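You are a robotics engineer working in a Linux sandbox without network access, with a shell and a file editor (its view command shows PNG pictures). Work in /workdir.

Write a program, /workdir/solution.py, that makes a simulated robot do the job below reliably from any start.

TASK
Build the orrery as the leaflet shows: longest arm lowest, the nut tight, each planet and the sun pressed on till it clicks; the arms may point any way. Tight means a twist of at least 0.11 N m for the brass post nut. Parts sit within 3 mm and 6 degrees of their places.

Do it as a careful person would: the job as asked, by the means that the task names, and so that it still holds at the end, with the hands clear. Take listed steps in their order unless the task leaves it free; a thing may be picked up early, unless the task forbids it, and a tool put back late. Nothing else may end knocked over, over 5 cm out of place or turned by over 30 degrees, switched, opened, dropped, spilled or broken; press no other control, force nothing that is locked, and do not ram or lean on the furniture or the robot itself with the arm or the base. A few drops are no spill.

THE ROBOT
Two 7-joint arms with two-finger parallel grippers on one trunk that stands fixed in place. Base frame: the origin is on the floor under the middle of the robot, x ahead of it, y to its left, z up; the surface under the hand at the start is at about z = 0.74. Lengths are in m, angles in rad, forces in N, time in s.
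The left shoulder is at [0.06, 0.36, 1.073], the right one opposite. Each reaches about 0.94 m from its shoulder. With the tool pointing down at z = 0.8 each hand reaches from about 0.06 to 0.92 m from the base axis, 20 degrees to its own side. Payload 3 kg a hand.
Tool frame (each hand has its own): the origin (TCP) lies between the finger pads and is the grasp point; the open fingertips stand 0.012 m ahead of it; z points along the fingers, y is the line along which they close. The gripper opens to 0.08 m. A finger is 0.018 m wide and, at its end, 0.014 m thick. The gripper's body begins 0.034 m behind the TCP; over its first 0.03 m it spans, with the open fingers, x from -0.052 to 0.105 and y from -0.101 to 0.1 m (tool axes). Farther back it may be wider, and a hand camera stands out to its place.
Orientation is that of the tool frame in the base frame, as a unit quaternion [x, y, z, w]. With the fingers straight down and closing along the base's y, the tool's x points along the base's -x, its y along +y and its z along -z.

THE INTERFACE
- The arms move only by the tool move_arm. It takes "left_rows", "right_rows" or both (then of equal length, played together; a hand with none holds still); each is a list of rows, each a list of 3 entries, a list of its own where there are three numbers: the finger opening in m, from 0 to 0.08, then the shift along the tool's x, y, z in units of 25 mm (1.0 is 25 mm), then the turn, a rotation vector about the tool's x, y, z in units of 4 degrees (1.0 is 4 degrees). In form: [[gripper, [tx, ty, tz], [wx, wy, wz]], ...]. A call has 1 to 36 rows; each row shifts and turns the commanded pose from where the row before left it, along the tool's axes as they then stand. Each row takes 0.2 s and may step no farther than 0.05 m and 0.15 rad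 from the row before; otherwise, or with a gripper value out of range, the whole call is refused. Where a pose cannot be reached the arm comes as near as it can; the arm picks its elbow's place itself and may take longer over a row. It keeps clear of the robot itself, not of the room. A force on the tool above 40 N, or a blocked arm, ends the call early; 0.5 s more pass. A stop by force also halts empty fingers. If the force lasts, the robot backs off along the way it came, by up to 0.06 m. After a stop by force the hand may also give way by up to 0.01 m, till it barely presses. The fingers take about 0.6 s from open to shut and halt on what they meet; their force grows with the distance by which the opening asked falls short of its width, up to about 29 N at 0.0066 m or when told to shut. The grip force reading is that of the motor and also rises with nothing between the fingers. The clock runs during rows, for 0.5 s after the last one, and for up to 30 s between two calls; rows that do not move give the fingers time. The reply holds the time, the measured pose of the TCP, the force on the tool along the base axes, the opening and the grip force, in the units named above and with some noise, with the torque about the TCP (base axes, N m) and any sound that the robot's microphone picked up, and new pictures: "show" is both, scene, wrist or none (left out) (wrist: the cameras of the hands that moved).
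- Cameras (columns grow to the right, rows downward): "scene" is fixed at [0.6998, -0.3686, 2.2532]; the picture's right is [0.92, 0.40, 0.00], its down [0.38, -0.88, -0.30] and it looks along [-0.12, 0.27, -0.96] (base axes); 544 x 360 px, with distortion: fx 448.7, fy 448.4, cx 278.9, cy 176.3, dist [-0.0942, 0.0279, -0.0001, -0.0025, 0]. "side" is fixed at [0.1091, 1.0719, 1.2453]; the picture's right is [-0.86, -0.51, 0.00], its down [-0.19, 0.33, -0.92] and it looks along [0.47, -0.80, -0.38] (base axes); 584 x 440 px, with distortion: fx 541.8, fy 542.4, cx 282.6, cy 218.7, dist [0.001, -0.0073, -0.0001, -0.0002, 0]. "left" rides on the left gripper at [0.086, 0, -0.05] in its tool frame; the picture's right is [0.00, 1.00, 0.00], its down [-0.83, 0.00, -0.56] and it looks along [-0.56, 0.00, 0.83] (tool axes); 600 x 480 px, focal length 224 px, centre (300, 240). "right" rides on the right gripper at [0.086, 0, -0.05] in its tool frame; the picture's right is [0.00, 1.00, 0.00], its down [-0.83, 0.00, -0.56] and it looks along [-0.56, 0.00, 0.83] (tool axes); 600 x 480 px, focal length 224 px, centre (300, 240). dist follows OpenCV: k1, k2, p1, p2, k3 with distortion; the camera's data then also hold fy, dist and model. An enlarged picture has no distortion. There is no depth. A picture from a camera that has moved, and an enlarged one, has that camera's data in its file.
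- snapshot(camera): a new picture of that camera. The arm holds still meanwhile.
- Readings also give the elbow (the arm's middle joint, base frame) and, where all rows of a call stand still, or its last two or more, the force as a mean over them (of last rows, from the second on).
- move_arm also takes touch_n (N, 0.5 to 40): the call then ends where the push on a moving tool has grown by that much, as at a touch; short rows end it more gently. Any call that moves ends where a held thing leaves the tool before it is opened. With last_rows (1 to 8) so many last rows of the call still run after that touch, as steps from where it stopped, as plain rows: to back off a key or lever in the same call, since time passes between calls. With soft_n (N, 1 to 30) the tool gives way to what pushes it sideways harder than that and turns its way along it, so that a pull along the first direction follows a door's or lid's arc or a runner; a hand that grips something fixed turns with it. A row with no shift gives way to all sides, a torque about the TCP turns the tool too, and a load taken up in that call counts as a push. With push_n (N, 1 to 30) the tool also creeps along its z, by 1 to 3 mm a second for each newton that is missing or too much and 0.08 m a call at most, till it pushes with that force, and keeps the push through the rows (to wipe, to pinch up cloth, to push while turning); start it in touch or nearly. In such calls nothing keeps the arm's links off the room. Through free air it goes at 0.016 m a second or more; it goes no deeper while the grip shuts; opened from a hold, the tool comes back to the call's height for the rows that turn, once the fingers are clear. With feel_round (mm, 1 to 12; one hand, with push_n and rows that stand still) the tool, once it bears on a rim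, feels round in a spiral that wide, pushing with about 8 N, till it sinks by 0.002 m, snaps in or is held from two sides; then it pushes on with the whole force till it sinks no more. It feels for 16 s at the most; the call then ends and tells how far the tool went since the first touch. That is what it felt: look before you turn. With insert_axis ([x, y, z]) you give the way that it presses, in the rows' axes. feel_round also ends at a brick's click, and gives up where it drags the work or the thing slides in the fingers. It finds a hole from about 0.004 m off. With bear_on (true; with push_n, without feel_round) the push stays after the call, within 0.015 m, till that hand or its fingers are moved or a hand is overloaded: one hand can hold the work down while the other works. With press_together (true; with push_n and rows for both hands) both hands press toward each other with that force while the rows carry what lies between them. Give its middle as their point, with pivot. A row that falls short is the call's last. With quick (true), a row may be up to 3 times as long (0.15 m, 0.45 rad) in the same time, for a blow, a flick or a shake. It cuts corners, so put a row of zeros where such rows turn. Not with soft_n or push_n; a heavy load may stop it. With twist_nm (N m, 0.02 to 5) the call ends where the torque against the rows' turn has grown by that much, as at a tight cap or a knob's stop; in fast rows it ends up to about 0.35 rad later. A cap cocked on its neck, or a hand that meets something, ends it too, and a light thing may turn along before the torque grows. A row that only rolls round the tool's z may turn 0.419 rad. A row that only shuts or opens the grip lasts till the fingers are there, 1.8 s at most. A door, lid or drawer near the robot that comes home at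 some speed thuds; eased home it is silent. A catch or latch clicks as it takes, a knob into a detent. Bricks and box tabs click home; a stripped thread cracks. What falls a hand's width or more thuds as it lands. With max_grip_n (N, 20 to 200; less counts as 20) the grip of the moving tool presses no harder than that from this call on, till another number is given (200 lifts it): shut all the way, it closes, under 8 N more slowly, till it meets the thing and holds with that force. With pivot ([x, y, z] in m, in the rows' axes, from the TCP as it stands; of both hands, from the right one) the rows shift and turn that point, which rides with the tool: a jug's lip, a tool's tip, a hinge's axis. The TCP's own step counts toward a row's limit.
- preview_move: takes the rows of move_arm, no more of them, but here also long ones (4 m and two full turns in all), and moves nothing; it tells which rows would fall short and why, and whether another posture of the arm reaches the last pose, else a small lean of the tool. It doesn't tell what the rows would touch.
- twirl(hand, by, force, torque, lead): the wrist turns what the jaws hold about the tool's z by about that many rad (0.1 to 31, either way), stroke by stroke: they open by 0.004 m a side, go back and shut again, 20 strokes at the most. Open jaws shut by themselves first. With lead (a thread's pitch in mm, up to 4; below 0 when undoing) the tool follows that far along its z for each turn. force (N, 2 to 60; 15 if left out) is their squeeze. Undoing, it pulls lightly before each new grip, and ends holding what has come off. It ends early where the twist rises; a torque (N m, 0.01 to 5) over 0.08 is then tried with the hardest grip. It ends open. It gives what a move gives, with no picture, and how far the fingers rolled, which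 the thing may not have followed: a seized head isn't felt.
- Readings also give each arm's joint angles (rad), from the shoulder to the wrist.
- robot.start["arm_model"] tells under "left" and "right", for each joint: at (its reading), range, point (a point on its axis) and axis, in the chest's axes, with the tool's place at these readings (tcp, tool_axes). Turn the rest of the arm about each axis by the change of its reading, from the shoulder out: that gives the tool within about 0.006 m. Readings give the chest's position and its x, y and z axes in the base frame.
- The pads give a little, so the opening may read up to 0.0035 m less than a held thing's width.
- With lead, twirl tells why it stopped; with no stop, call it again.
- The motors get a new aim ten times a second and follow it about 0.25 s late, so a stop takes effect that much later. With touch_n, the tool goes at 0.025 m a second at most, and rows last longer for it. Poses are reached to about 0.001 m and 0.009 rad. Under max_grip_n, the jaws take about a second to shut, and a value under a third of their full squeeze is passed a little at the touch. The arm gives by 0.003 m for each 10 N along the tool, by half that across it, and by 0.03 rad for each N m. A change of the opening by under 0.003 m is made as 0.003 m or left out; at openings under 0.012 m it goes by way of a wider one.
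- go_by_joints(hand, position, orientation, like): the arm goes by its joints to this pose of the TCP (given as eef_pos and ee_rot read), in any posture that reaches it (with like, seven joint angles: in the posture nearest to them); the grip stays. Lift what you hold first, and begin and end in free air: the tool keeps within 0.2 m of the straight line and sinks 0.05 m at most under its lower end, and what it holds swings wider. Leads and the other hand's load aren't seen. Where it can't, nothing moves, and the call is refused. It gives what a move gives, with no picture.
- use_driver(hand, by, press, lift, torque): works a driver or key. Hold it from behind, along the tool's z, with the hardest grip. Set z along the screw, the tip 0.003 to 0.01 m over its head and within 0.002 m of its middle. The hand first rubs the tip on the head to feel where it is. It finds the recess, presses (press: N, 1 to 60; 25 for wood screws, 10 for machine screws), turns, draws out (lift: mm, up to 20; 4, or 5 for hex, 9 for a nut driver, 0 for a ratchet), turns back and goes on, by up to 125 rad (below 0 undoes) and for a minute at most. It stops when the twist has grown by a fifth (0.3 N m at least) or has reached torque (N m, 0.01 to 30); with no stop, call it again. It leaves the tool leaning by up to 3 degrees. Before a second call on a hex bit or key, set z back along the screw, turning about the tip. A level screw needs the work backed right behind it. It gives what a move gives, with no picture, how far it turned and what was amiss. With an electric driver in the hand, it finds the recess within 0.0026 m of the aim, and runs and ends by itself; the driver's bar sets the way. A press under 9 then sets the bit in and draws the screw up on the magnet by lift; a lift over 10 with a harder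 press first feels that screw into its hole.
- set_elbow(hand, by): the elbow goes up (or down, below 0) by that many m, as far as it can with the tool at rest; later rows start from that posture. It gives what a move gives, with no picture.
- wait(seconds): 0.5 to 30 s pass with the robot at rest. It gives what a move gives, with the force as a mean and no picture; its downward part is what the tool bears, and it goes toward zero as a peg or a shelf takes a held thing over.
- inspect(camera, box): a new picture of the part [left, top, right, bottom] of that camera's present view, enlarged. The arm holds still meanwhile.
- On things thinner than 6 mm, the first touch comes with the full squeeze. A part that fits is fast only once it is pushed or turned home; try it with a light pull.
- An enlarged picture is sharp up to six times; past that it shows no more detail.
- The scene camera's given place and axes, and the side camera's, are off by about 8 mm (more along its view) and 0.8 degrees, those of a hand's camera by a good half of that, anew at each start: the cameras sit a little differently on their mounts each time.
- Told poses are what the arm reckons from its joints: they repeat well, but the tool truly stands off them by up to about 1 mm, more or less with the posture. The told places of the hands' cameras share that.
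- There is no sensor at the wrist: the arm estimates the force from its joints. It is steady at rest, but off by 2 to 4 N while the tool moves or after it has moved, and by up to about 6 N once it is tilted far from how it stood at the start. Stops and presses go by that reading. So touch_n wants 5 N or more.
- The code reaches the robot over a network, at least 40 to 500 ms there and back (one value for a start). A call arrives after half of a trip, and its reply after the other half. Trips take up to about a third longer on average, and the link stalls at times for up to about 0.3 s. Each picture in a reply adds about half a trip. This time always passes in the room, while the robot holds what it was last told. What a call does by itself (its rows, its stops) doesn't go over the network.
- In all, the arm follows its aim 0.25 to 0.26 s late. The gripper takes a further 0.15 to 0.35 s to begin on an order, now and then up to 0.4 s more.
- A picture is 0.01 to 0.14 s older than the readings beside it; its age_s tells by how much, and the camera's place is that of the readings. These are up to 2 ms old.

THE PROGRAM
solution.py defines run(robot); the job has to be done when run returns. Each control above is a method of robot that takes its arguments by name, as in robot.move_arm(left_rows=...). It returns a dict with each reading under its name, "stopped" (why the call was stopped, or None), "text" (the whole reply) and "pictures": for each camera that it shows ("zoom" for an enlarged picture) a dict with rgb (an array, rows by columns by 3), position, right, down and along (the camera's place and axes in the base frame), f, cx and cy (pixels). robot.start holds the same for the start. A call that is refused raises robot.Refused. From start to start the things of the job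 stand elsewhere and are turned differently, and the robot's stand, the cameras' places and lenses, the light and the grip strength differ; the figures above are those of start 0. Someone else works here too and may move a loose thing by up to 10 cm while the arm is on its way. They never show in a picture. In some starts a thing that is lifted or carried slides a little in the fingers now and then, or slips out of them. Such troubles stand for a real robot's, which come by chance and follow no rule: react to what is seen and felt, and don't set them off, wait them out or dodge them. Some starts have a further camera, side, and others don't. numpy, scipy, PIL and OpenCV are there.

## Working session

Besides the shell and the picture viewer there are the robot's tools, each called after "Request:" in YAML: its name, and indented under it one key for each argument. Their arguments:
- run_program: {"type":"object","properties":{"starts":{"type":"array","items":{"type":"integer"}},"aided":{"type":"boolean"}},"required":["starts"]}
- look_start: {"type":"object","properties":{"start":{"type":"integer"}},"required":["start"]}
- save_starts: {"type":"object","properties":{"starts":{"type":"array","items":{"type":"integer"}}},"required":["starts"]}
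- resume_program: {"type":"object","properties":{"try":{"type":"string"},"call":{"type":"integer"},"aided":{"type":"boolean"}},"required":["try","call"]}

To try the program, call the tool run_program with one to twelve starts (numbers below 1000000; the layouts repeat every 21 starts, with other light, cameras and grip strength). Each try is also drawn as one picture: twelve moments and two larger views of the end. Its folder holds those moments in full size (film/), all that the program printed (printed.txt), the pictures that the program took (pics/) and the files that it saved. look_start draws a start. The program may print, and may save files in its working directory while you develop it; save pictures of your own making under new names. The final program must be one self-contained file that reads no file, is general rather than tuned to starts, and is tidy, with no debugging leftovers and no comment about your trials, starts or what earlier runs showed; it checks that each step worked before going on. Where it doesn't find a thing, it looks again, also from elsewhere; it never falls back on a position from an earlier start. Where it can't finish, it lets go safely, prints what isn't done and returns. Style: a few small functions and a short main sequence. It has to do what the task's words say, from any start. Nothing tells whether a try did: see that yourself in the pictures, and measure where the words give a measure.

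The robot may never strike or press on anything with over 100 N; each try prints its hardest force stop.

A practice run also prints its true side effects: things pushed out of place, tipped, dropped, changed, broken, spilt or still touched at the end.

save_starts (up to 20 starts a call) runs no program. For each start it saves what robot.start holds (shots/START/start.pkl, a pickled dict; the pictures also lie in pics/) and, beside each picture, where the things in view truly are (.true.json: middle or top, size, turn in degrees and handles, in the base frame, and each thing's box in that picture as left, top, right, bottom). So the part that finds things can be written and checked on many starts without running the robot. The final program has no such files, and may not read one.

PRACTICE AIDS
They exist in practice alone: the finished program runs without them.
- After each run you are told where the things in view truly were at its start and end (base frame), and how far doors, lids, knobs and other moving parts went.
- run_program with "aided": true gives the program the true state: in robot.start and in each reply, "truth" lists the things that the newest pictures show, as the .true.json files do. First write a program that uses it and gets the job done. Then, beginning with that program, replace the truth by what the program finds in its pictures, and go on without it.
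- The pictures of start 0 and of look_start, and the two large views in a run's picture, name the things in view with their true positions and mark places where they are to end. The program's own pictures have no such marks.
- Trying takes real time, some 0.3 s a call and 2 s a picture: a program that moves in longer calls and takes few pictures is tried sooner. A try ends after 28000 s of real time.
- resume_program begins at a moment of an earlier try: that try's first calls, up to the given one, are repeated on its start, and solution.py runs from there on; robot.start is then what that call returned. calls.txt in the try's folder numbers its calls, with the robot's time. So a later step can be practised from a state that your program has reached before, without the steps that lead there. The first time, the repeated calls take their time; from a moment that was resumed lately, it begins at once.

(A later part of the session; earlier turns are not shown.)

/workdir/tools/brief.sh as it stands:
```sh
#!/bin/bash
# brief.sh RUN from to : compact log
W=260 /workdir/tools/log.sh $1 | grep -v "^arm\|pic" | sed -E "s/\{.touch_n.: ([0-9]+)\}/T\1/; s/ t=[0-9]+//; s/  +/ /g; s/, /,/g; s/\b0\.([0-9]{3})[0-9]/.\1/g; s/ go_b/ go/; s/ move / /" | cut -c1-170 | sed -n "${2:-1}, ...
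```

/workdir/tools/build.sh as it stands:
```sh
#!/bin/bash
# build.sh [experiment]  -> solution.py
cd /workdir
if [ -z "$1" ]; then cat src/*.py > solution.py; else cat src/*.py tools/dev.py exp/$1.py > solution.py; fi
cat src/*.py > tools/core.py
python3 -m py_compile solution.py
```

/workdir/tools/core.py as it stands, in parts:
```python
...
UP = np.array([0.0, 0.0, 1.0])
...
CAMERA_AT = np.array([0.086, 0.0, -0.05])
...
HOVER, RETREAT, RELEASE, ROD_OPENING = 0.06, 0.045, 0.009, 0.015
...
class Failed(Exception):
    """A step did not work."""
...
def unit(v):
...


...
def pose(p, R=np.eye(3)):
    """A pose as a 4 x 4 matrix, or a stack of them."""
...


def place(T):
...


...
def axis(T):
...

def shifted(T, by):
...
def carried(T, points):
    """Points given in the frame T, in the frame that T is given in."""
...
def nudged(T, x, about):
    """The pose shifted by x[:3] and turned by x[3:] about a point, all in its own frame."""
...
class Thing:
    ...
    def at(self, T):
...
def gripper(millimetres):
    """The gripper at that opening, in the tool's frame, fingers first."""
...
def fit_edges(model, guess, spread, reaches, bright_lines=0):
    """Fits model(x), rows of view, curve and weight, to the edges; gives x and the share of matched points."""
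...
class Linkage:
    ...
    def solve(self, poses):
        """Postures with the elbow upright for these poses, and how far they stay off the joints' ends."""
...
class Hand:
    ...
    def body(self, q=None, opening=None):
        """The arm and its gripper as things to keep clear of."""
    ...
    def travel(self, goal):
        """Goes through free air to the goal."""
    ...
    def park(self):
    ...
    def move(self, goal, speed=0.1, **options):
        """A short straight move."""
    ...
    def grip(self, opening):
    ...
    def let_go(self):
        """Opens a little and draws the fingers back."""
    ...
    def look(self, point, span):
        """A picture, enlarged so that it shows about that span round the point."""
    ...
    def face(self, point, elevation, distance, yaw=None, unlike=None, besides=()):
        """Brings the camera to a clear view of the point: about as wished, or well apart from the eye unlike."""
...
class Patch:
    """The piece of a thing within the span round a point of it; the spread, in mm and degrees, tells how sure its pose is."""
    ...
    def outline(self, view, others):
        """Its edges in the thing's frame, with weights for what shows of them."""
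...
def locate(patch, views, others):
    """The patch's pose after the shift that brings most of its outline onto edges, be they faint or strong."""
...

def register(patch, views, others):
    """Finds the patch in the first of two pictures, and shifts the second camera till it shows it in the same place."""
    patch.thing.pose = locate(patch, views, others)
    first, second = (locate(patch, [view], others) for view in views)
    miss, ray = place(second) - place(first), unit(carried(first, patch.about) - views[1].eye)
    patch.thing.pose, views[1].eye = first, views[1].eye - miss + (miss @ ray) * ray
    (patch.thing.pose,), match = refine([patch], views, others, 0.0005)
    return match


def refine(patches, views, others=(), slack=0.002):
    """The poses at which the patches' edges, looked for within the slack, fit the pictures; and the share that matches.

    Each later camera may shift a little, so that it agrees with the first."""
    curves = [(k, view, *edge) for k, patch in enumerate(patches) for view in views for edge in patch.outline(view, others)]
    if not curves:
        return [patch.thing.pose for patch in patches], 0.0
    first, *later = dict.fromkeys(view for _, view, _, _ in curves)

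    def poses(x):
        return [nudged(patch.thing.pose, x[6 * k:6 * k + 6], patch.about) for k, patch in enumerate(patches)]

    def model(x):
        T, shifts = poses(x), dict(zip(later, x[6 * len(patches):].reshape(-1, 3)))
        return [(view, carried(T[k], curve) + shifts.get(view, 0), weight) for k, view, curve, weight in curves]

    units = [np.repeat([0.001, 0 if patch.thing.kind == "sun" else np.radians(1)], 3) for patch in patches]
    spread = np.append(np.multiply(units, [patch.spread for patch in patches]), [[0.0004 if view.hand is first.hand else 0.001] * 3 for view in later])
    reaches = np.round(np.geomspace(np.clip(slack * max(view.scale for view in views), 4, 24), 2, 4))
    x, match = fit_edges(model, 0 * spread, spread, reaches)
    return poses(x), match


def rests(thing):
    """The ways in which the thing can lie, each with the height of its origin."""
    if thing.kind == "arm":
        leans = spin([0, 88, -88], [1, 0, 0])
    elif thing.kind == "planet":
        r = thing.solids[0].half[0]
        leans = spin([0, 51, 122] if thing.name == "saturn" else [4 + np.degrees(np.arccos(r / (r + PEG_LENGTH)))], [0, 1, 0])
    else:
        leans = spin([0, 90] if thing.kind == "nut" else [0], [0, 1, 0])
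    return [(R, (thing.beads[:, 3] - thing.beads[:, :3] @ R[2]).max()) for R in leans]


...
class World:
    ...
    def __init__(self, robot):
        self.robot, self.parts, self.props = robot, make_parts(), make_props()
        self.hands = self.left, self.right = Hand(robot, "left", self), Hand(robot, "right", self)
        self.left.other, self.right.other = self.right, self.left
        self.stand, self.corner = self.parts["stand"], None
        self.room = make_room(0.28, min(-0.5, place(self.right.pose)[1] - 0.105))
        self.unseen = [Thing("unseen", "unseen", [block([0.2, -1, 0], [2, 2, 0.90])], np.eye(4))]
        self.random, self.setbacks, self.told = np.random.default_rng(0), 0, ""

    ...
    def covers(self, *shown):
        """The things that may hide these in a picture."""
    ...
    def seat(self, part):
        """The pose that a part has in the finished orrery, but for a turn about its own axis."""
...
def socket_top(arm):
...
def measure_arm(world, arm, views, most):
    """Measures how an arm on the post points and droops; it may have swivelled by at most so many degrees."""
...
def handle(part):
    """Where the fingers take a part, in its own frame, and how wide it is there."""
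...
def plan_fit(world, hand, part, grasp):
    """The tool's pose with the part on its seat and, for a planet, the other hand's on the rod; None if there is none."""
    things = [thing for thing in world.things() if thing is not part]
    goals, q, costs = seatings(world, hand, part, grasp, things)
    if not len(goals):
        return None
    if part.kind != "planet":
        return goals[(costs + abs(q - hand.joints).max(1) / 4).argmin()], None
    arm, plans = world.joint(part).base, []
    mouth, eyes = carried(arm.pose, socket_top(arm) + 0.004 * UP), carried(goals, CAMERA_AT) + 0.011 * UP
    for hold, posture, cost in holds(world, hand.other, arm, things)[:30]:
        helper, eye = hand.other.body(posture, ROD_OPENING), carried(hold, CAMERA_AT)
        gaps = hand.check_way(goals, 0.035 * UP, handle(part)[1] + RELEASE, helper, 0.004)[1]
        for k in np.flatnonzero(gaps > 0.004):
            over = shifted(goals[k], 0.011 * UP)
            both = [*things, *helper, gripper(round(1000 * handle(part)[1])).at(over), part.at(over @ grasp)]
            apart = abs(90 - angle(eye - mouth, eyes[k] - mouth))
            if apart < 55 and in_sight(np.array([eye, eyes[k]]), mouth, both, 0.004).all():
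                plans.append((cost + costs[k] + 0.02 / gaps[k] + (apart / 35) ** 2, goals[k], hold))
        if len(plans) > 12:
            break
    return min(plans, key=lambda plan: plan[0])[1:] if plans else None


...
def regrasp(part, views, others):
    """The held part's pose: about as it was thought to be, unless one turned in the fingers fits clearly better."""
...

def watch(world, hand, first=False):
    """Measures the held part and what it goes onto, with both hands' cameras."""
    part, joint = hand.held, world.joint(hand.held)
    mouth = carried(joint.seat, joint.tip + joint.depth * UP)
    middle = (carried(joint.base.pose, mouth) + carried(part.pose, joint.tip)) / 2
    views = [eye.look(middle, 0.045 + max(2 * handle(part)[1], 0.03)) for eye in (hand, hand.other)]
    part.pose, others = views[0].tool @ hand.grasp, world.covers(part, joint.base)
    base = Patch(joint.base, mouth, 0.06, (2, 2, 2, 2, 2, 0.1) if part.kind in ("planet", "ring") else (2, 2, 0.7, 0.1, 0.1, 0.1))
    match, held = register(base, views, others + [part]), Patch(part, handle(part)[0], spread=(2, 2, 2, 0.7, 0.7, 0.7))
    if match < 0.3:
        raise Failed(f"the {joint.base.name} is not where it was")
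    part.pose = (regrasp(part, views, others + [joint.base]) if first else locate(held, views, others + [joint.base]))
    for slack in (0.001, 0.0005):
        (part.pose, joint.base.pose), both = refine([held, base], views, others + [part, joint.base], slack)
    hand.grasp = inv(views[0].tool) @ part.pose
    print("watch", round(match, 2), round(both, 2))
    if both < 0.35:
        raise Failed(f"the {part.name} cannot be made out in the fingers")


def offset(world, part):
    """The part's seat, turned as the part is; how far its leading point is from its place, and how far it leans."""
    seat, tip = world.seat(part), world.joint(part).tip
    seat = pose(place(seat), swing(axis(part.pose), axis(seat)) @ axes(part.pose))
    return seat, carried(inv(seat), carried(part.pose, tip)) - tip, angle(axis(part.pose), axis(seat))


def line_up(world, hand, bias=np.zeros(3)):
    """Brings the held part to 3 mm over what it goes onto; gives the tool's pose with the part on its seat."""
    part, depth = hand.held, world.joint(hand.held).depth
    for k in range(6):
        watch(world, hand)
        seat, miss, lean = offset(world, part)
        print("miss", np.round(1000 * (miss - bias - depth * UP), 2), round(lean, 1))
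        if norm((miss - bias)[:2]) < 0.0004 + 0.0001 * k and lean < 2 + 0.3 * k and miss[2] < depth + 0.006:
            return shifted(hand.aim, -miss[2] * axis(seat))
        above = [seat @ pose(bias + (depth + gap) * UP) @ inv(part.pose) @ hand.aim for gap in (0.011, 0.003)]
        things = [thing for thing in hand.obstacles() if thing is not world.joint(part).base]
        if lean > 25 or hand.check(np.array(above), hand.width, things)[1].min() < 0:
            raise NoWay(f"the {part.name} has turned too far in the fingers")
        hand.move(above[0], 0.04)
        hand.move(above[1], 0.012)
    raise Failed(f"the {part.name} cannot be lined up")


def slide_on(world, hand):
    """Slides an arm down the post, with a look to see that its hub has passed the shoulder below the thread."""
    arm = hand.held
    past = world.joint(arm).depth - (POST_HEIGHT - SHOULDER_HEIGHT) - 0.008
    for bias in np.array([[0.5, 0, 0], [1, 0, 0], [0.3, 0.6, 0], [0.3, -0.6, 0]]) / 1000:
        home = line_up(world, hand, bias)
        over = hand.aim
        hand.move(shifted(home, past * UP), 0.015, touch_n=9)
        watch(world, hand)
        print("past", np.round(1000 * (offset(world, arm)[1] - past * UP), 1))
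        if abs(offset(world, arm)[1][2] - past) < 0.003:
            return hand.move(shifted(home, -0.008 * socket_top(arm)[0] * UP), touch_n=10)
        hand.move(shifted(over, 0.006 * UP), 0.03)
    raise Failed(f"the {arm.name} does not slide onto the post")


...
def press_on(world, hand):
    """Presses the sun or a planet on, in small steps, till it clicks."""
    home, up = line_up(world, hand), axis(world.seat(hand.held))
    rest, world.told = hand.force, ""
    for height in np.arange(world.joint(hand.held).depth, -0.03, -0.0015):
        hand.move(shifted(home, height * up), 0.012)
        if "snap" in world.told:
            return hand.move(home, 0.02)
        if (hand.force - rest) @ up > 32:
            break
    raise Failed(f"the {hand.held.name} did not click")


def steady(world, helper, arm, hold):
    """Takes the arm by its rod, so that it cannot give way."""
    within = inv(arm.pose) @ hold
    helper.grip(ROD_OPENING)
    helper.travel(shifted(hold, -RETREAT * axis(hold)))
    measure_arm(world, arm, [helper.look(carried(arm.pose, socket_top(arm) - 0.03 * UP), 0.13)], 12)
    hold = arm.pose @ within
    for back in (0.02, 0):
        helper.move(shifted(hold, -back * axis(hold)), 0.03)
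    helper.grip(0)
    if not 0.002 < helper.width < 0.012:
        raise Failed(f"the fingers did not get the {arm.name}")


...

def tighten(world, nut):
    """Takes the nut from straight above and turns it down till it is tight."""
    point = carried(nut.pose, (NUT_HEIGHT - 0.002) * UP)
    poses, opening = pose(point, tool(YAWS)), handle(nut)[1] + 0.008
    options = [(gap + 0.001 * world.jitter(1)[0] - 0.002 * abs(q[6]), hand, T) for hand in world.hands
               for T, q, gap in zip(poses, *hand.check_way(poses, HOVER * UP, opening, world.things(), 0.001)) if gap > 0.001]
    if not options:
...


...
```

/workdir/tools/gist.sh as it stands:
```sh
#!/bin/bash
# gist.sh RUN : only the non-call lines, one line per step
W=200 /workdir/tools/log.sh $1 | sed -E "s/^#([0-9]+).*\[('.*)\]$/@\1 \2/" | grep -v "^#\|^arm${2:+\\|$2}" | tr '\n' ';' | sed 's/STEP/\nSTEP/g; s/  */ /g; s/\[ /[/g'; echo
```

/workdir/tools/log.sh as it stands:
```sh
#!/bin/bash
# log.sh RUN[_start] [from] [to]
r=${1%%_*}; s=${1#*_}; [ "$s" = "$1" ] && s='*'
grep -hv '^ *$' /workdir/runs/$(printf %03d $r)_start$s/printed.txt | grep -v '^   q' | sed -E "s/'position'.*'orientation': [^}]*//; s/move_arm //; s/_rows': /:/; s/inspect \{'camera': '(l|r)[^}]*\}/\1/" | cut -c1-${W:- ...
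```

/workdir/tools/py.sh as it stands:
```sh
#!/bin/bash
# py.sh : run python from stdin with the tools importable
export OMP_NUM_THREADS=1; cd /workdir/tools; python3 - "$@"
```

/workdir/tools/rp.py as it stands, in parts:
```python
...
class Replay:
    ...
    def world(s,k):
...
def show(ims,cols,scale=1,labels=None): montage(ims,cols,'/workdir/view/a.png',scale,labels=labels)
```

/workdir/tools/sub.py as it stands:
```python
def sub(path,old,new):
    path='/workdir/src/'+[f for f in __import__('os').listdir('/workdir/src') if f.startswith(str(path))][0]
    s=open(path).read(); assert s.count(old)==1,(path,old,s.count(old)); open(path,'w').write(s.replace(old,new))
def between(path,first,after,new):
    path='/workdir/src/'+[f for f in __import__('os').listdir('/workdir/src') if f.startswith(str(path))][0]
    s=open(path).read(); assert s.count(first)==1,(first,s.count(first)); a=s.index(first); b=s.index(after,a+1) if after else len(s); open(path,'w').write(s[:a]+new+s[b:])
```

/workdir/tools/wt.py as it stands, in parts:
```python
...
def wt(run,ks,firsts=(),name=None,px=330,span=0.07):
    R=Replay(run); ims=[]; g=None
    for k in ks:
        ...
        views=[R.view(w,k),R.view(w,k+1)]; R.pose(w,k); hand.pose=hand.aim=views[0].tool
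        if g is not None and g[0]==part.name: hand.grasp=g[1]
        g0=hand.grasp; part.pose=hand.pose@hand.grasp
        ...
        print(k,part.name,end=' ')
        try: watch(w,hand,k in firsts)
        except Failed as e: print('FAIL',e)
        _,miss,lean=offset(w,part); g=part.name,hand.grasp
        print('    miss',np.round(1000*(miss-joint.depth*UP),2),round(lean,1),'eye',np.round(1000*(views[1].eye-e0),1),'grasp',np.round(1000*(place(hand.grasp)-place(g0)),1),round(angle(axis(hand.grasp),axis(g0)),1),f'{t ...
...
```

View /workdir/view/a.png

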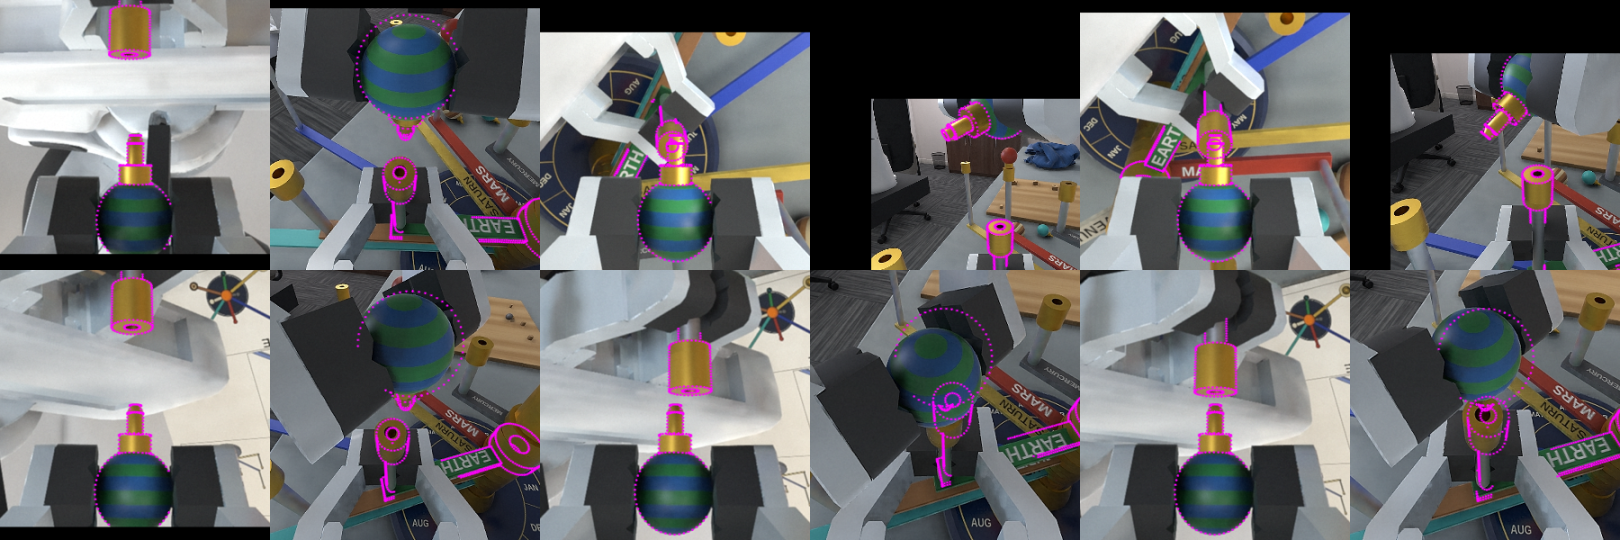

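```bash
cd /workdir && tools/brief.sh 48_1 24 58
```

```text
#508 L [0.34,0.38,1.1202] y-0 p0 F [-1,1,-1] w .015 
#509 L go [.540,.206,0.868] y60 p-89 F [0,2,-5] w .015 
#511 L [.526,.183,.865] y61 p-88 F [1,1,-3] w .015 
#512 L [.516,.165,.864] y61 p-88 F [1,1,-3] w .015 
#513 L [.517,.165,.864] y61 p-88 F [4,-1,-3] w .004 
#514 R go [.521,.161,1.0313] y126 p38 F [2,0,-1] w .013 
#515 R go [.521,.160,.942] y126 p38 F [1,0,0] w .013 
watch 0.53 0.9 0.7
miss [ 0.66 -2.07 23.42] 1.0
#518 R [.520,.159,.929] y126 p38 F [1,0,0] w .013 
#519 R [.520,.159,.921] y126 p38 F [1,0,0] w .013 
watch 0.56 0.84 0.74
miss [-0.03 -0.46 2.41] 1.3
#522 R [.520,.159,.919] y126 p38 F [1,-1,1] w .013 
#523 R [.520,.159,.918] y126 p38 F [0,0,2] w .013 
#524 R [.520,.159,.917] y126 p38 F [-1,0,3] w .013 
#525 R [.520,.159,.916] y126 p38 F [-1,0,4] w .013 
#526 R [.520,.159,.915] y126 p38 F [-1,1,4] w .013 
#527 R [.520,.159,.914] y126 p38 F [-1,0,6] w .013 
#528 R [.520,.159,.912] y126 p38 F [-2,1,6] w .013 
#529 R [.520,.159,.911] y126 p38 F [1,2,6] w .013 ['heard: snap']
#530 R [.520,.159,.911] y126 p38 F [0,0,1] w .013 
#531 R [.520,.159,.911] y126 p38 F [1,0,0] w .024 
#532 R [.535,.135,.946] y126 p38 F [1,0,-1] w .024 
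#533 L [.517,.165,.864] y61 p-88 F [0,1,-3] w .015 
#534 L [.538,.205,.867] y61 p-88 F [0,0,-5] w .015 
#535 R go [.340,-.380,1.1199] y-0 p0 F [1,-2,-2] w .024 
#536 L go [.538,.206,1.0167] y61 p-88 F [0,-1,-4] w .015 
#537 L go [.514,.164,.977] y49 p-37 F [1,0,-4] w .015 
#538 L go [.561,.075,1.0651] y45 p10 F [-1,4,-2] w .015 
dial 0.8 [.602 .115 .759]
#540 L go [.447,.129,.998] y30 p26 F [0,0,0] w .015 cpu2 
#542 L go [.487,.221,1.0351] y-60 p30 F [-1,2,0] w .015 
seated mark 0.99 0.7
seated [-0.4 -0.2 0.5] 1.8
```

```bash
cd /workdir && tools/py.sh <<'E'
from sub import *
between(45,'def register(','def rests(','''def register(patch, views, others):
    """Finds the patch in the first of two pictures, and shifts the second camera till it shows it in the same place."""
    patch.thing.pose = locate(patch, views, others)
    first, second = (locate(patch, [view], others) for view in views)
    miss, ray = place(second) - place(first), unit(carried(first, patch.about) - views[1].eye)
    patch.thing.pose, views[1].eye = first, views[1].eye - miss + (miss @ ray) * ray
    (patch.thing.pose,), match = refine([patch], views, others, 0.0005, play=0.001)
    return match


def refine(patches, views, others=(), slack=0.002, play=None):
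    """The poses at which the patches' edges, looked for within the slack, fit the pictures; and the share that matches.

    Each later camera may shift a little to agree with the first; given more play for that, it stays shifted."""
    curves = [(k, view, *edge) for k, patch in enumerate(patches) for view in views for edge in patch.outline(view, others)]
    if not curves:
        return [patch.thing.pose for patch in patches], 0.0
    _, *later = dict.fromkeys(view for _, view, _, _ in curves)

    def poses(x):
        return [nudged(patch.thing.pose, x[6 * k:6 * k + 6], patch.about) for k, patch in enumerate(patches)]

    def shifts(x):
        return dict(zip(later, x[6 * len(patches):].reshape(-1, 3)))

    def model(x):
        T, shift = poses(x), shifts(x)
        return [(view, carried(T[k], curve) - shift.get(view, 0), weight) for k, view, curve, weight in curves]

    units = [np.repeat([0.001, 0 if patch.thing.kind == "sun" else np.radians(1)], 3) for patch in patches]
    spread = np.append(np.multiply(units, [patch.spread for patch in patches]), [play or 0.0004] * 3 * len(later))
    reaches = np.round(np.geomspace(np.clip(slack * max(view.scale for view in views), 4, 24), 2, 4))
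    x, match = fit_edges(model, 0 * spread, spread, reaches)
    for view, shift in shifts(x).items():
        view.eye = view.eye + shift * bool(play)
    return poses(x), match


''')
between(70,'def watch(','def offset(','''def watch(world, hand, afresh=False):
    """Measures the held part and what it goes onto with both hands' cameras, afresh or from what they last showed."""
    part, joint, doubt = hand.held, world.joint(hand.held), 1 if afresh else 0.4
    mouth = carried(joint.seat, joint.tip + joint.depth * UP)
    middle = (carried(joint.base.pose, mouth) + carried(part.pose, joint.tip)) / 2
    views = [eye.look(middle, 0.045 + max(2 * handle(part)[1], 0.03)) for eye in (hand, hand.other)]
    part.pose, others, told = views[0].tool @ hand.grasp, world.covers(part, joint.base), views[1].eye
    spread = [2, 2, 2, 2, 2, 0.1] if part.kind in ("planet", "ring") else [2, 2, 0.7, 0.1, 0.1, 0.1]
    base, held = Patch(joint.base, mouth, 0.06, doubt * np.array(spread)), Patch(part, handle(part)[0], spread=[2 * doubt ** 2] * 6)
    if afresh:
        match = register(base, views, others + [part])
        print("base", round(match, 2))
        if match < 0.3:
            raise Failed(f"the {joint.base.name} is not where it was")
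        part.pose = regrasp(part, views, others + [joint.base])
    else:
        views[1].eye = told + world.skew
        joint.base.pose = locate(base, views, others + [part])
    for slack in (0.001, 0.0005):
        (part.pose, joint.base.pose), match = refine([held, base], views, others + [part, joint.base], slack, 0.001 * doubt ** 2)
    hand.grasp, world.skew = inv(views[0].tool) @ part.pose, views[1].eye - told
    print("watch", round(match, 2), np.round(1000 * world.skew, 1))
    if match < 0.35:
        raise Failed(f"the {part.name} cannot be made out in the fingers")


''')
sub(50,'self.stand, self.corner = self.parts["stand"], None','self.stand, self.corner, self.skew = self.parts["stand"], None, np.zeros(3)')
sub(70,'''    for k in range(6):
        watch(world, hand)
        seat, miss''','''    for k in range(6):
        seat, miss''')
sub(70,'''        hand.move(above[1], 0.012)
''','''        hand.move(above[1], 0.012)
        watch(world, hand, afresh=k == 3)
''')
sub(70,'''        watch(world, hand)
        print("past"''','''        watch(world, hand, afresh=True)
        print("past"''')
sub(70,'''        hand.move(shifted(over, 0.006 * UP), 0.03)
''','''        hand.move(shifted(over, 0.006 * UP), 0.03)
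        watch(world, hand, afresh=True)
''')
sub(70,'-0.03, -0.0015','-0.02, -0.0015')
between(70,'def steady(','def tighten(','''def face_rod(world, helper, arm, hold):
    """Brings the helper's open fingers before the arm's rod; gives the pose in which they are round it."""
    within = inv(arm.pose) @ hold
    helper.grip(ROD_OPENING)
    helper.travel(shifted(hold, -RETREAT * axis(hold)))
    measure_arm(world, arm, [helper.look(carried(arm.pose, socket_top(arm) - 0.03 * UP), 0.13)], 12)
    return arm.pose @ within


def steady(world, hand, hold):
    """Lines the planet up, then has the other hand take its arm by the rod, so that it cannot give way."""
    helper = hand.other
    line_up(world, hand)
    for back in (0.02, 0):
        helper.move(shifted(hold, -back * axis(hold)), 0.03)
    helper.grip(0)
    if not 0.002 < helper.width < 0.012:
        raise Failed(f"the fingers did not get the {hand.held.name} arm")
    watch(world, hand)


def put_on(world, hand, goal, hold):
    """Carries the held part to the orrery and puts it on, while the other hand watches or steadies the arm."""
    part, joint, helper = hand.held, world.joint(hand.held), hand.other
    above = shifted(goal, (joint.depth + 0.022) * UP)
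    mouth = carried(world.seat(part), joint.tip + joint.depth * UP)
    if hold is None:
        helper.park()
        hand.travel(above)
        helper.face(mouth, 25, 0.2, unlike=carried(above, CAMERA_AT), besides=hand.body(hand.linkage.solve(goal[None])[0][0]))
    else:
        if norm((place(hand.pose) - mouth)[:2]) < 0.25:
            hand.park()
        hold = face_rod(world, helper, joint.base, hold)
        hand.travel(above)
    try:
        watch(world, hand, afresh=True)
        if hold is not None:
            steady(world, hand, hold)
        {"arm": slide_on, "nut": set_on, "ring": set_on}.get(part.kind, press_on)(world, hand)
        hand.let_go()
    except Failed:
        hand.move(shifted(hand.aim, (place(above) - place(hand.aim))[2] * UP), 0.03)
        raise
    finally:
        if hold is not None and norm(place(helper.aim) - place(hold)) < 0.03:
            helper.let_go()


''')
sub(60,'''        helper, eye = hand.other.body(posture, ROD_OPENING), carried(hold, CAMERA_AT)
''','''        helper, eye = hand.other.body(posture, ROD_OPENING), carried(hold, CAMERA_AT - RETREAT * UP)
''')
sub(60,'''both = [*things, *helper, gripper(round(1000 * handle(part)[1])).at(over), part.at(over @ grasp)]''','''both = [*things, helper[1].at(hold @ pose(-RETREAT * UP)), gripper(round(1000 * handle(part)[1])).at(over), part.at(over @ grasp)]''')
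E
sed -i 's/try: watch(w,hand,k in firsts)/w.skew=sk\n        try: watch(w,hand,k in firsts)/; s/R=Replay(run); ims=\[\]; g=None/R=Replay(run); ims=[]; g=None; sk=np.zeros(3); b=None/; s/g=part.name,hand.grasp/g=part.name,hand.grasp; sk=w.skew; b=joint.base.pose/; s/if g is not None and g\[0\]==part.name: hand.grasp=g\[1\]/if g is not None and g[0]==part.name: hand.grasp=g[1]; joint.base.pose=joint.base.pose if k in firsts else b/' tools/wt.py
tools/build.sh && tools/py.sh <<'E'
from wt import *
show(wt('48_1',[6,8,18],[6,18],px=300)+wt('48_1',[37,39,41],[37],px=300),6,.9)
E
```

```text
6 mars base 0.92
regrasp 0.61 0.6 0.7 0.1
watch 0.74 [-0.2  1.8  0.9]
    miss [ 0.72 -2.06 23.92] 1.3 eye [-0.2  1.8  0.9] grasp [-3.3  0.   2.3] 0.5 1.0s
8 mars watch 0.77 [-0.3  1.7  1.1]
    miss [ 0.08 -0.55  2.82] 1.2 eye [-0.3  1.7  1.1] grasp [ 0.4  0.  -0.3] 0.2 0.2s
18 earth base 0.91
regrasp 0.59 0.56 2.3 40.5
watch 0.8 [1.7 0.8 2.2]
    miss [-0.4   2.03 20.9 ] 2.8 eye [1.7 0.8 2.2] grasp [-1.1  0.1  2.2] 2.3 1.0s
37 earth base 0.91
regrasp 0.6 0.57 0.6 12.0
watch 0.82 [2.7 0.9 1.9]
    miss [ 3.53 -0.6  20.29] 1.4 eye [2.7 0.9 1.9] grasp [-2.1 -0.   2.6] 0.6 0.9s
39 earth watch 0.83 [2.7 1.1 1.8]
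    miss [ 0.09 -4.21  3.4 ] 1.1 eye [2.7 1.1 1.8] grasp [-0. -0. -0.] 0.1 0.2s
41 earth watch 0.83 [2.6 1.1 1.8]
    miss [-2.11  0.78  3.92] 1.2 eye [2.6 1.1 1.8] grasp [ 0.  0. -0.] 0.3 0.2s
```

View /workdir/view/a.png

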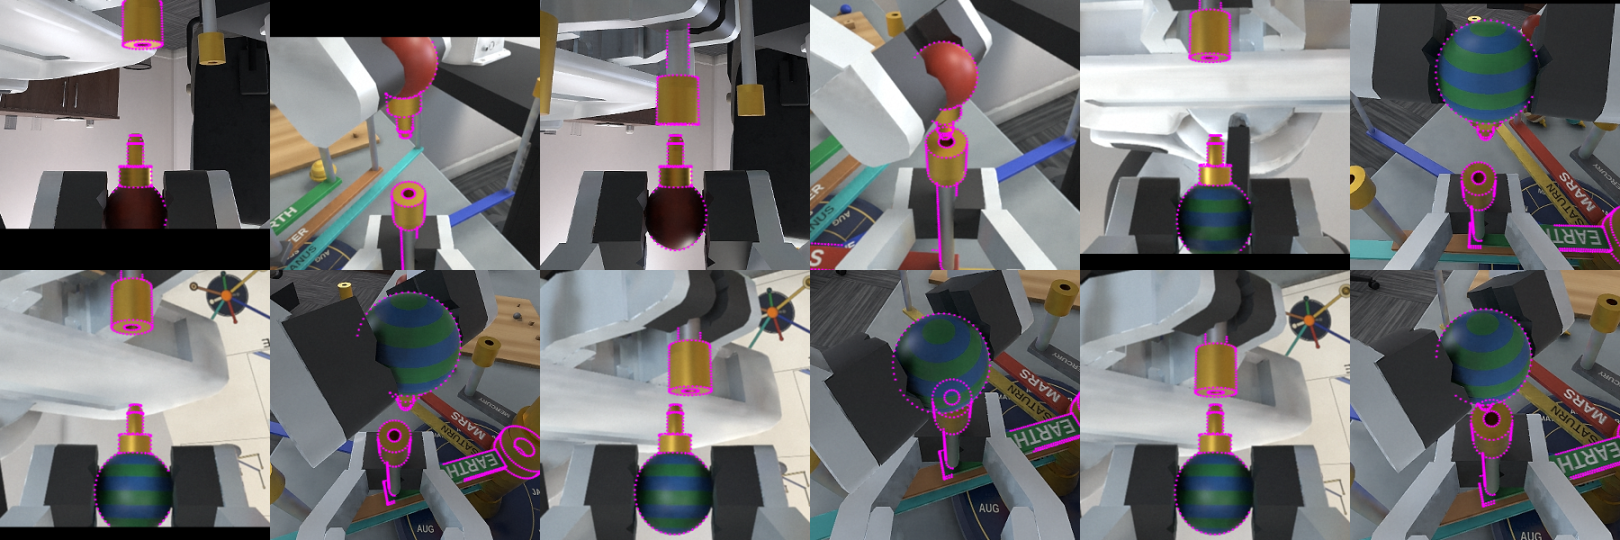

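```bash
cd /workdir && python3 tools/mk.py 48_1 543 "EACH=130"
```

```text
(no output)
```

Request:
resume_program:
  try: "048_start1"
  call: 543
  aided: true

```text
start 1: the program ran to its end; ended at 2080 s after 392 calls; force stops 0; side effects: orrery jupiter is still touched; picture: runs/049_start1/film.png
truly, at the start (base frame, m): orrery stand middle [0.602, 0.115, 0.811], turned 12.0 degrees; blue neptune arm middle [0.58, 0.342, 0.808], turned 0.0 degrees; teal uranus arm middle [0.568, -0.102, 0.802], turned 0.0 degrees; yellow saturn arm middle [0.655, 0.392, 0.796], turned 180.0 degrees; brown jupiter arm middle [0.909, -0.241, 0.78], turned -89.0 degrees; red mars arm middle [0.518, 0.442, 0.787], turned 0.0 degrees; green earth arm middle [0.608, -0.151, 0.781], turned -14.0 degrees; white venus arm middle [0.644, 0.283, 0.767], turned 163.0 degrees; grey mercury arm middle [0.45, -0.194, 0.771], turned -141.0 degrees; cream planet ring middle [0.723, -0.272, 0.76], turned -90.0 degrees; blue neptune ball middle [0.471, -0.346, 0.748], turned -21.0 degrees; teal uranus ball middle [0.574, 0.282, 0.749], turned -3.0 degrees; yellow saturn ball middle [0.537, -0.03, 0.758], turned 61.0 degrees; brown jupiter ball middle [0.525, 0.258, 0.753], turned -17.0 degrees; red mars ball middle [0.776, -0.012, 0.746], turned -163.0 degrees; green earth ball middle [0.49, 0.227, 0.747], turned 124.0 degrees
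truly, at the end (base frame, m): orrery stand middle [0.602, 0.115, 0.811], turned 12.0 degrees; blue neptune arm middle [0.493, 0.117, 0.835], turned 179.0 degrees; teal uranus arm middle [0.514, 0.074, 0.841], turned -154.0 degrees; yellow saturn arm middle [0.537, 0.162, 0.846], turned 144.0 degrees; brown jupiter arm middle [0.548, 0.092, 0.851], turned -156.0 degrees; red mars arm middle [0.565, 0.142, 0.861], turned 144.0 degrees; green earth arm middle [0.567, 0.106, 0.866], turned -165.0 degrees; white venus arm middle [0.626, 0.111, 0.874], turned -11.0 degrees; grey mercury arm middle [0.588, 0.125, 0.879], turned 143.0 degrees; cream planet ring middle [0.723, -0.272, 0.76], turned -90.0 degrees; blue neptune ball middle [0.375, 0.12, 0.897], turned -40.0 degrees; teal uranus ball middle [0.419, 0.029, 0.899], turned -160.0 degrees; yellow saturn ball middle [0.466, 0.213, 0.899], turned 70.0 degrees; brown jupiter ball middle [0.525, 0.258, 0.813], turned -17.0 degrees; red mars ball middle [0.521, 0.173, 0.903], turned -61.0 degrees; green earth ball middle [0.524, 0.095, 0.904], turned -110.0 degrees
 again: no camera gets a view of [0.525 0.258 0.813].
Trying again: no camera gets a view of [0.525 0.258 0.813].
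Trying again: no camera gets a view of [0.525 0.258 0.813].
Trying again: no camera gets a view of [0.525 0.258 0.813].
Trying again: no camera gets a view of [0.525 0.258 0.813].
Trying again: no camera gets a view of [0.525 0.258 0.813].
FAILED Failed('the jupiter would not go on')
```

```bash
cd /workdir && tools/gist.sh 49_1 "dial\|base\|regrasp" | cut -c1-1500
```

```text
STEP earth at call 543;close earth 0.74;watch 0.88 [1. -0.6 2.1];miss [-2.39 1.48 23.97] 3.0;watch 0.89 [0.8 -0.6 2.2];miss [0.25 0.14 2.98] 0.6;watch 0.84 [0.5 -0.4 2.6];miss [0.31 0.47 3.3 ] 1.2;watch 0.86 [0.6 -0.5 2.5];miss [-0.12 -0.41 2.61] 0.6;Trying again: the earth did not click.;watch 0.87 [1.3 -1.3 2.5];miss [-1.05 3.67 23.34] 7.2;watch 0.89 [1.2 -1.2 2.4];miss [0.15 0.03 2.51] 0.3;watch 0.84 [1. -0.9 2.4];miss [0.02 0.2 2.61] 0.4;@622 'heard: snap';seated mark 0.92 0.77;seated [-0.3 0.4 0.4] 2.5;
STEP venus at call 634;close venus 0.82;watch 0.73 [1.2 1. 2.1];miss [-2.8 -0.36 20.9 ] 4.6;watch 0.74 [0.8 0.7 2.1];miss [0.56 0.11 2.87] 1.7;watch 0.71 [0.8 0.4 2.1];miss [-0.1 -0.66 2.65] 0.3;watch 0.72 [0.5 0. 2.2];miss [0.26 0.11 2.56] 0.3;watch 0.8 [0.5 0.1 2. ];miss [-0.51 -0.03 2.19] 1.2;watch 0.77 [0.5 0.3 1.9];miss [0.13 0.36 3.28] 0.3;@679 'heard: snap';seated mark 1.06 0.86;seated [0.4 -1. 0.5] 2.1;
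STEP mercury at call 693;close mercury 0.74;close mercury 0.74;watch 0.73 [-0.1 -1.5 0.6];miss [3.48 1.19 21.41] 2.3;watch 0.68 [-0.3 -0.8 0.8];miss [0.56 -0.76 3.4 ] 0.5;watch 0.67 [-0.4 -0.6 1.1];miss [-0.06 0.3 2.84] 0.2;watch 0.71 [-0.4 -1.3 1.1];miss [0.02 0.21 2.6 ] 0.4;@747 'heard: snap';seated mark 0.94 0.78;seated [-0. 0.2 0.9] 0.3;
STEP neptune at call 762;close neptune 0.83;watch 0.77 [-1.1 3. -0.3];miss [1.62 0.81 21.42] 4.4;watch 0.8 [-1. 2.9 0.1];miss [-0.01 0.89 2.78] 0.3;watch 0.81 [-1.1 2.9 0.1];miss [-0.59 -0.02 2.8 ] 0.3;watch 0.84 [-1. 3.1 0.4];miss [0.46 -0.65 2.81] 0.5;watch 0.85 [-1. 3. 0.4];miss [0.09 -0.5 3.43] 0.2;watch 0.85 [-0.8 3. 0.4];miss [-0.06 -0.06 2.16] 0.1;@809 'heard: snap';seated mark 1.14 0.96;seated [0.4 0. 0.4] 1.1;
STEP uranus at call 823;close uranus 0.85;watch 0.81 [1. 1.6 1.2];miss [1.32 -0.71 23.12] 1.2;watch 0.84 [1.1 1.7 1.4];miss [-0.13 -0.03 2.98] 0.1;watch 0.82 [1.1 2. 1.5];miss [0.18 -0.17 3.06] 0.5;@859 'heard: snap';seated mark 1.14 0.95;seated [0.2 0.4 0.2] 0.9;
STEP saturn at call 871;close saturn 0.8;watch 0.86 [1. 0.8 1.1];miss [2.16 3.58 20.35] 1.7;watch 0.81 [1.2 1. 1. ];miss [-0.2 -0.22 3.17] 0.6;watch 0.82 [1.2 1.1 0.9];miss [0.02 -0.91 3.51] 1.0;watch 0.8 [1.1 1.1 0.9];miss [0.04 -0.13 3.37] 0.3;@911 'heard: snap';seated mark 1.0 0.7;seated [-0.8 0. -0.4] 1.3;
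STEP jupiter at call 925;close jupiter 0.75;Trying again: the left hand finds no clear way to [0.34 0.38 1.12].;Trying again: no camera gets a view of [0.602 0.116 0.84 ].;Trying again: no camera gets a view of [0.525 0.258 0.813].;Trying again: no camera gets a view of [0.525 0.258 0.813].;Trying again: no camera gets a view of [0.525 0.258 0.813].;Trying again: no camera gets a view of [0.525 0.258 0.813].;Trying again: no camera gets a view of [0.525 0.258 0.813].;Trying again: no camera gets a view of [0.525 0.258 0.813].;Trying again: no camera gets a view of [0.525 0.258 0.813].;FAILED Failed('the jupiter would not go on');
```

View /workdir/runs/049_start1/film.png

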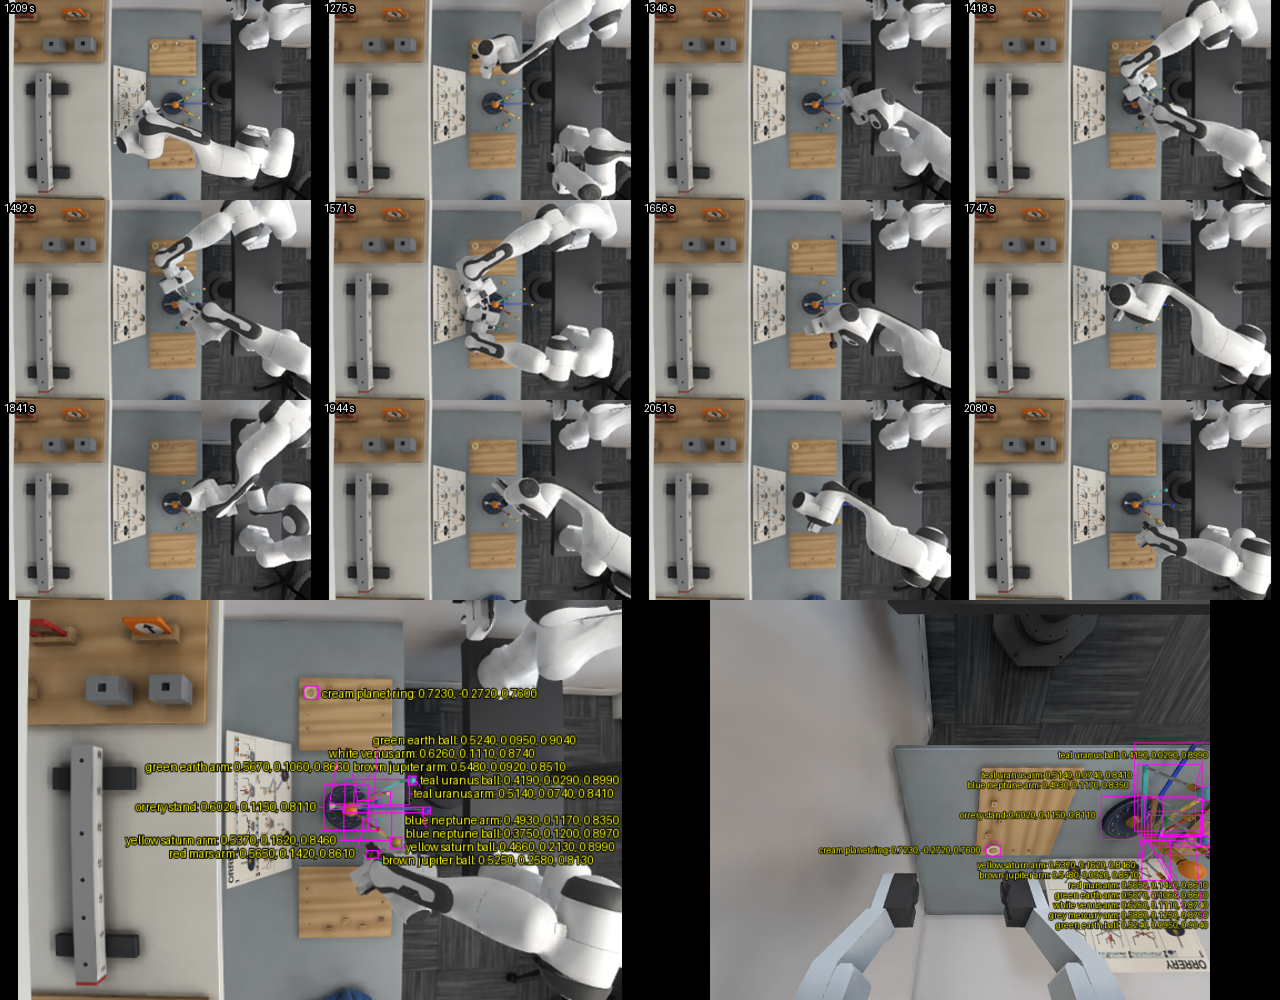

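```bash
cd /workdir; tools/brief.sh 49_1 1 60 | grep -v "base\|regrasp" | sed -n 8,52p; grep -A12 "STEP jupiter" runs/049_start1/printed.txt | cut -c1-150 | tail -8
```

```text
#551 L T9 [.486,.231,.755] y80 p-33 F [0,2,-1] w .034 
#552 L [.485,.231,.756] y80 p-33 F [0,2,-2] w .018 
#553 L T12 [.485,.230,.815] y80 p-33 F [1,3,-3] w .018 
#554 L go [.340,.380,1.1198] y-0 p0 F [-1,0,0] w .018 
#555 R [.340,-.380,1.1201] y0 p0 F [0,-1,-1] w .015 
#556 R go [.554,.040,.871] y-60 p-81 F [1,-1,0] w .015 
#558 L go [.531,.086,.942] y-117 p27 F [0,5,-1] w .018 
watch 0.88 [ 1. -0.6 2.1]
miss [-2.39 1.48 23.97] 3.0
#561 L [.531,.084,.929] y-116 p29 F [0,5,1] w .018 
#562 L [.531,.084,.921] y-116 p29 F [-1,5,1] w .018 
watch 0.89 [ 0.8 -0.6 2.2]
miss [0.25 0.14 2.98] 0.6
#565 R [.541,.060,.866] y-60 p-81 F [2,0,-1] w .015 
#566 R [.531,.076,.862] y-59 p-81 F [2,-1,-1] w .015 
#567 R [.532,.077,.862] y-60 p-81 F [3,1,-1] w .004 
watch 0.84 [ 0.5 -0.4 2.6]
miss [0.31 0.47 3.3 ] 1.2
#570 L [.530,.084,.929] y-116 p28 F [-1,3,-1] w .018 
#571 L [.531,.084,.920] y-116 p28 F [0,4,0] w .018 
watch 0.86 [ 0.6 -0.5 2.5]
miss [-0.12 -0.41 2.61] 0.6
#574 L [.530,.084,.918] y-116 p28 F [-1,4,1] w .018 
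#575 L [.531,.084,.917] y-116 p28 F [-1,4,2] w .018 
#576 L [.531,.084,.916] y-116 p28 F [-1,4,4] w .018 
#577 L [.531,.084,.916] y-116 p28 F [-1,4,6] w .018 
#578 L [0.531,.084,.914] y-116 p28 F [-3,4,7] w 0.018 
#579 L [0.531,.084,.914] y-116 p28 F [-4,4,9] w .017 
#580 L [.530,0.084,.913] y-116 p28 F [-5,4,11] w .017 
#581 L [.530,.083,.912] y-116 p28 F [-6,3,14] w .017 
#582 L [.530,.083,.912] y-116 p28 F [-6,3,16] w .017 
#583 L [.530,.083,.912] y-116 p28 F [-7,3,18] w .017 
#584 L [.530,.083,.911] y-116 p28 F [-7,3,20] w .017 
#585 L [.530,.082,.910] y-116 p28 F [-7,3,22] w .017 
#586 L [.530,.082,.910] y-116 p29 F [-10,2,26] w .017 
#587 L [.530,.082,.909] y-116 p29 F [-10,2,28] w .017 
#588 L [.530,.082,.909] y-116 p29 F [-10,2,30] w .017 
#589 L [.530,.082,.908] y-116 p29 F [-10,2,32] w .017 
#590 L [.532,.084,0.942] y-116 p28 F [-2,5,-4] w .017 
#591 R [.532,.076,.863] y-59 p-81 F [2,0,0] w .015 
#592 R [.554,.039,.869] y-59 p-81 F [2,0,0] w .015 
Trying again: the earth did not click.
#593 L go [.340,.380,1.1196] y-0 p-0 F [0,1,1] w .017 
#594 R go [.554,.038,.959] y-60 p-81 F [2,0,0] w .015 
#595 R go [.553,.144,1.1054] y-30 p10 F [1,-1,0] w .015 
close jupiter 0.75
#930 t=2066 L move  [0.5093, 0.2625, 0.9094] y-15 p10 F [-1, 2, -1] w 0.0479 cpu2 
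#931 t=2067 L go_b  [0.5097, 0.2625, 0.9487] y-15 p10 F [1, 1, -2] w 0.0479  
#932 t=2071 L go_b  [0.5215, 0.2587, 0.818] y123 p-33 F [-1, 1, -1] w 0.0479  
#933 t=2074 L move {'touch_n': 9} [0.5214, 0.2587, 0.7584] y123 p-33 F [-1, 2, 1] w 0.0479  
#934 t=2076 L move  [0.5214, 0.2587, 0.7585] y123 p-33 F [-1, 1, 1] w 0.0304  
#935 t=2079 L move {'touch_n': 12} [0.521, 0.2591, 0.8182] y123 p-33 F [0, 2, -1] w 0.0304  
Trying again: the left hand finds no clear way to [0.34 0.38 1.12].
```

```bash
cd /workdir && grep "pic" runs/049_start1/printed.txt | sed -n 3,20p | tr '\n' ' '; tools/py.sh <<'E'
from wt import *
show(wt('49_1',[4,6,8,10],[4],px=400,span=0.03),4,1)
E
```

```text
#557 pic3 right   #559 pic4 left   #560 pic5 right   #563 pic6 left   #564 pic7 right   #568 pic8 left   #569 pic9 right   #572 pic10 left   #573 pic11 right   #597 pic12 right   #602 pic13 right   #604 pic14 left   #605 pic15 right   #608 pic16 left   #609 pic17 right   #613 pic18 left   #614 pic19 right   #630 pic20 left   4 earth base 0.97
regrasp 0.58 0.59 3.8 0.0
watch 0.88 [ 1.  -0.6  2.1]
    miss [-2.39  1.48 23.97] 3.0 eye [ 1.  -0.6  2.1] grasp [-2.   0.5 -0.6] 3.6 1.1s
6 earth watch 0.89 [ 0.8 -0.6  2.2]
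    miss [0.25 0.14 2.98] 0.6 eye [ 0.8 -0.6  2.2] grasp [ 0.  0. -0.] 0.4 0.3s
8 earth watch 0.84 [ 0.5 -0.4  2.6]
    miss [0.31 0.47 3.3 ] 1.2 eye [ 0.5 -0.4  2.6] grasp [-0.2 -0.   0.1] 0.7 0.3s
10 earth watch 0.86 [ 0.6 -0.5  2.5]
    miss [-0.12 -0.41  2.61] 0.6 eye [ 0.6 -0.5  2.5] grasp [-0.1 -0.   0. ] 0.5 0.2s
```

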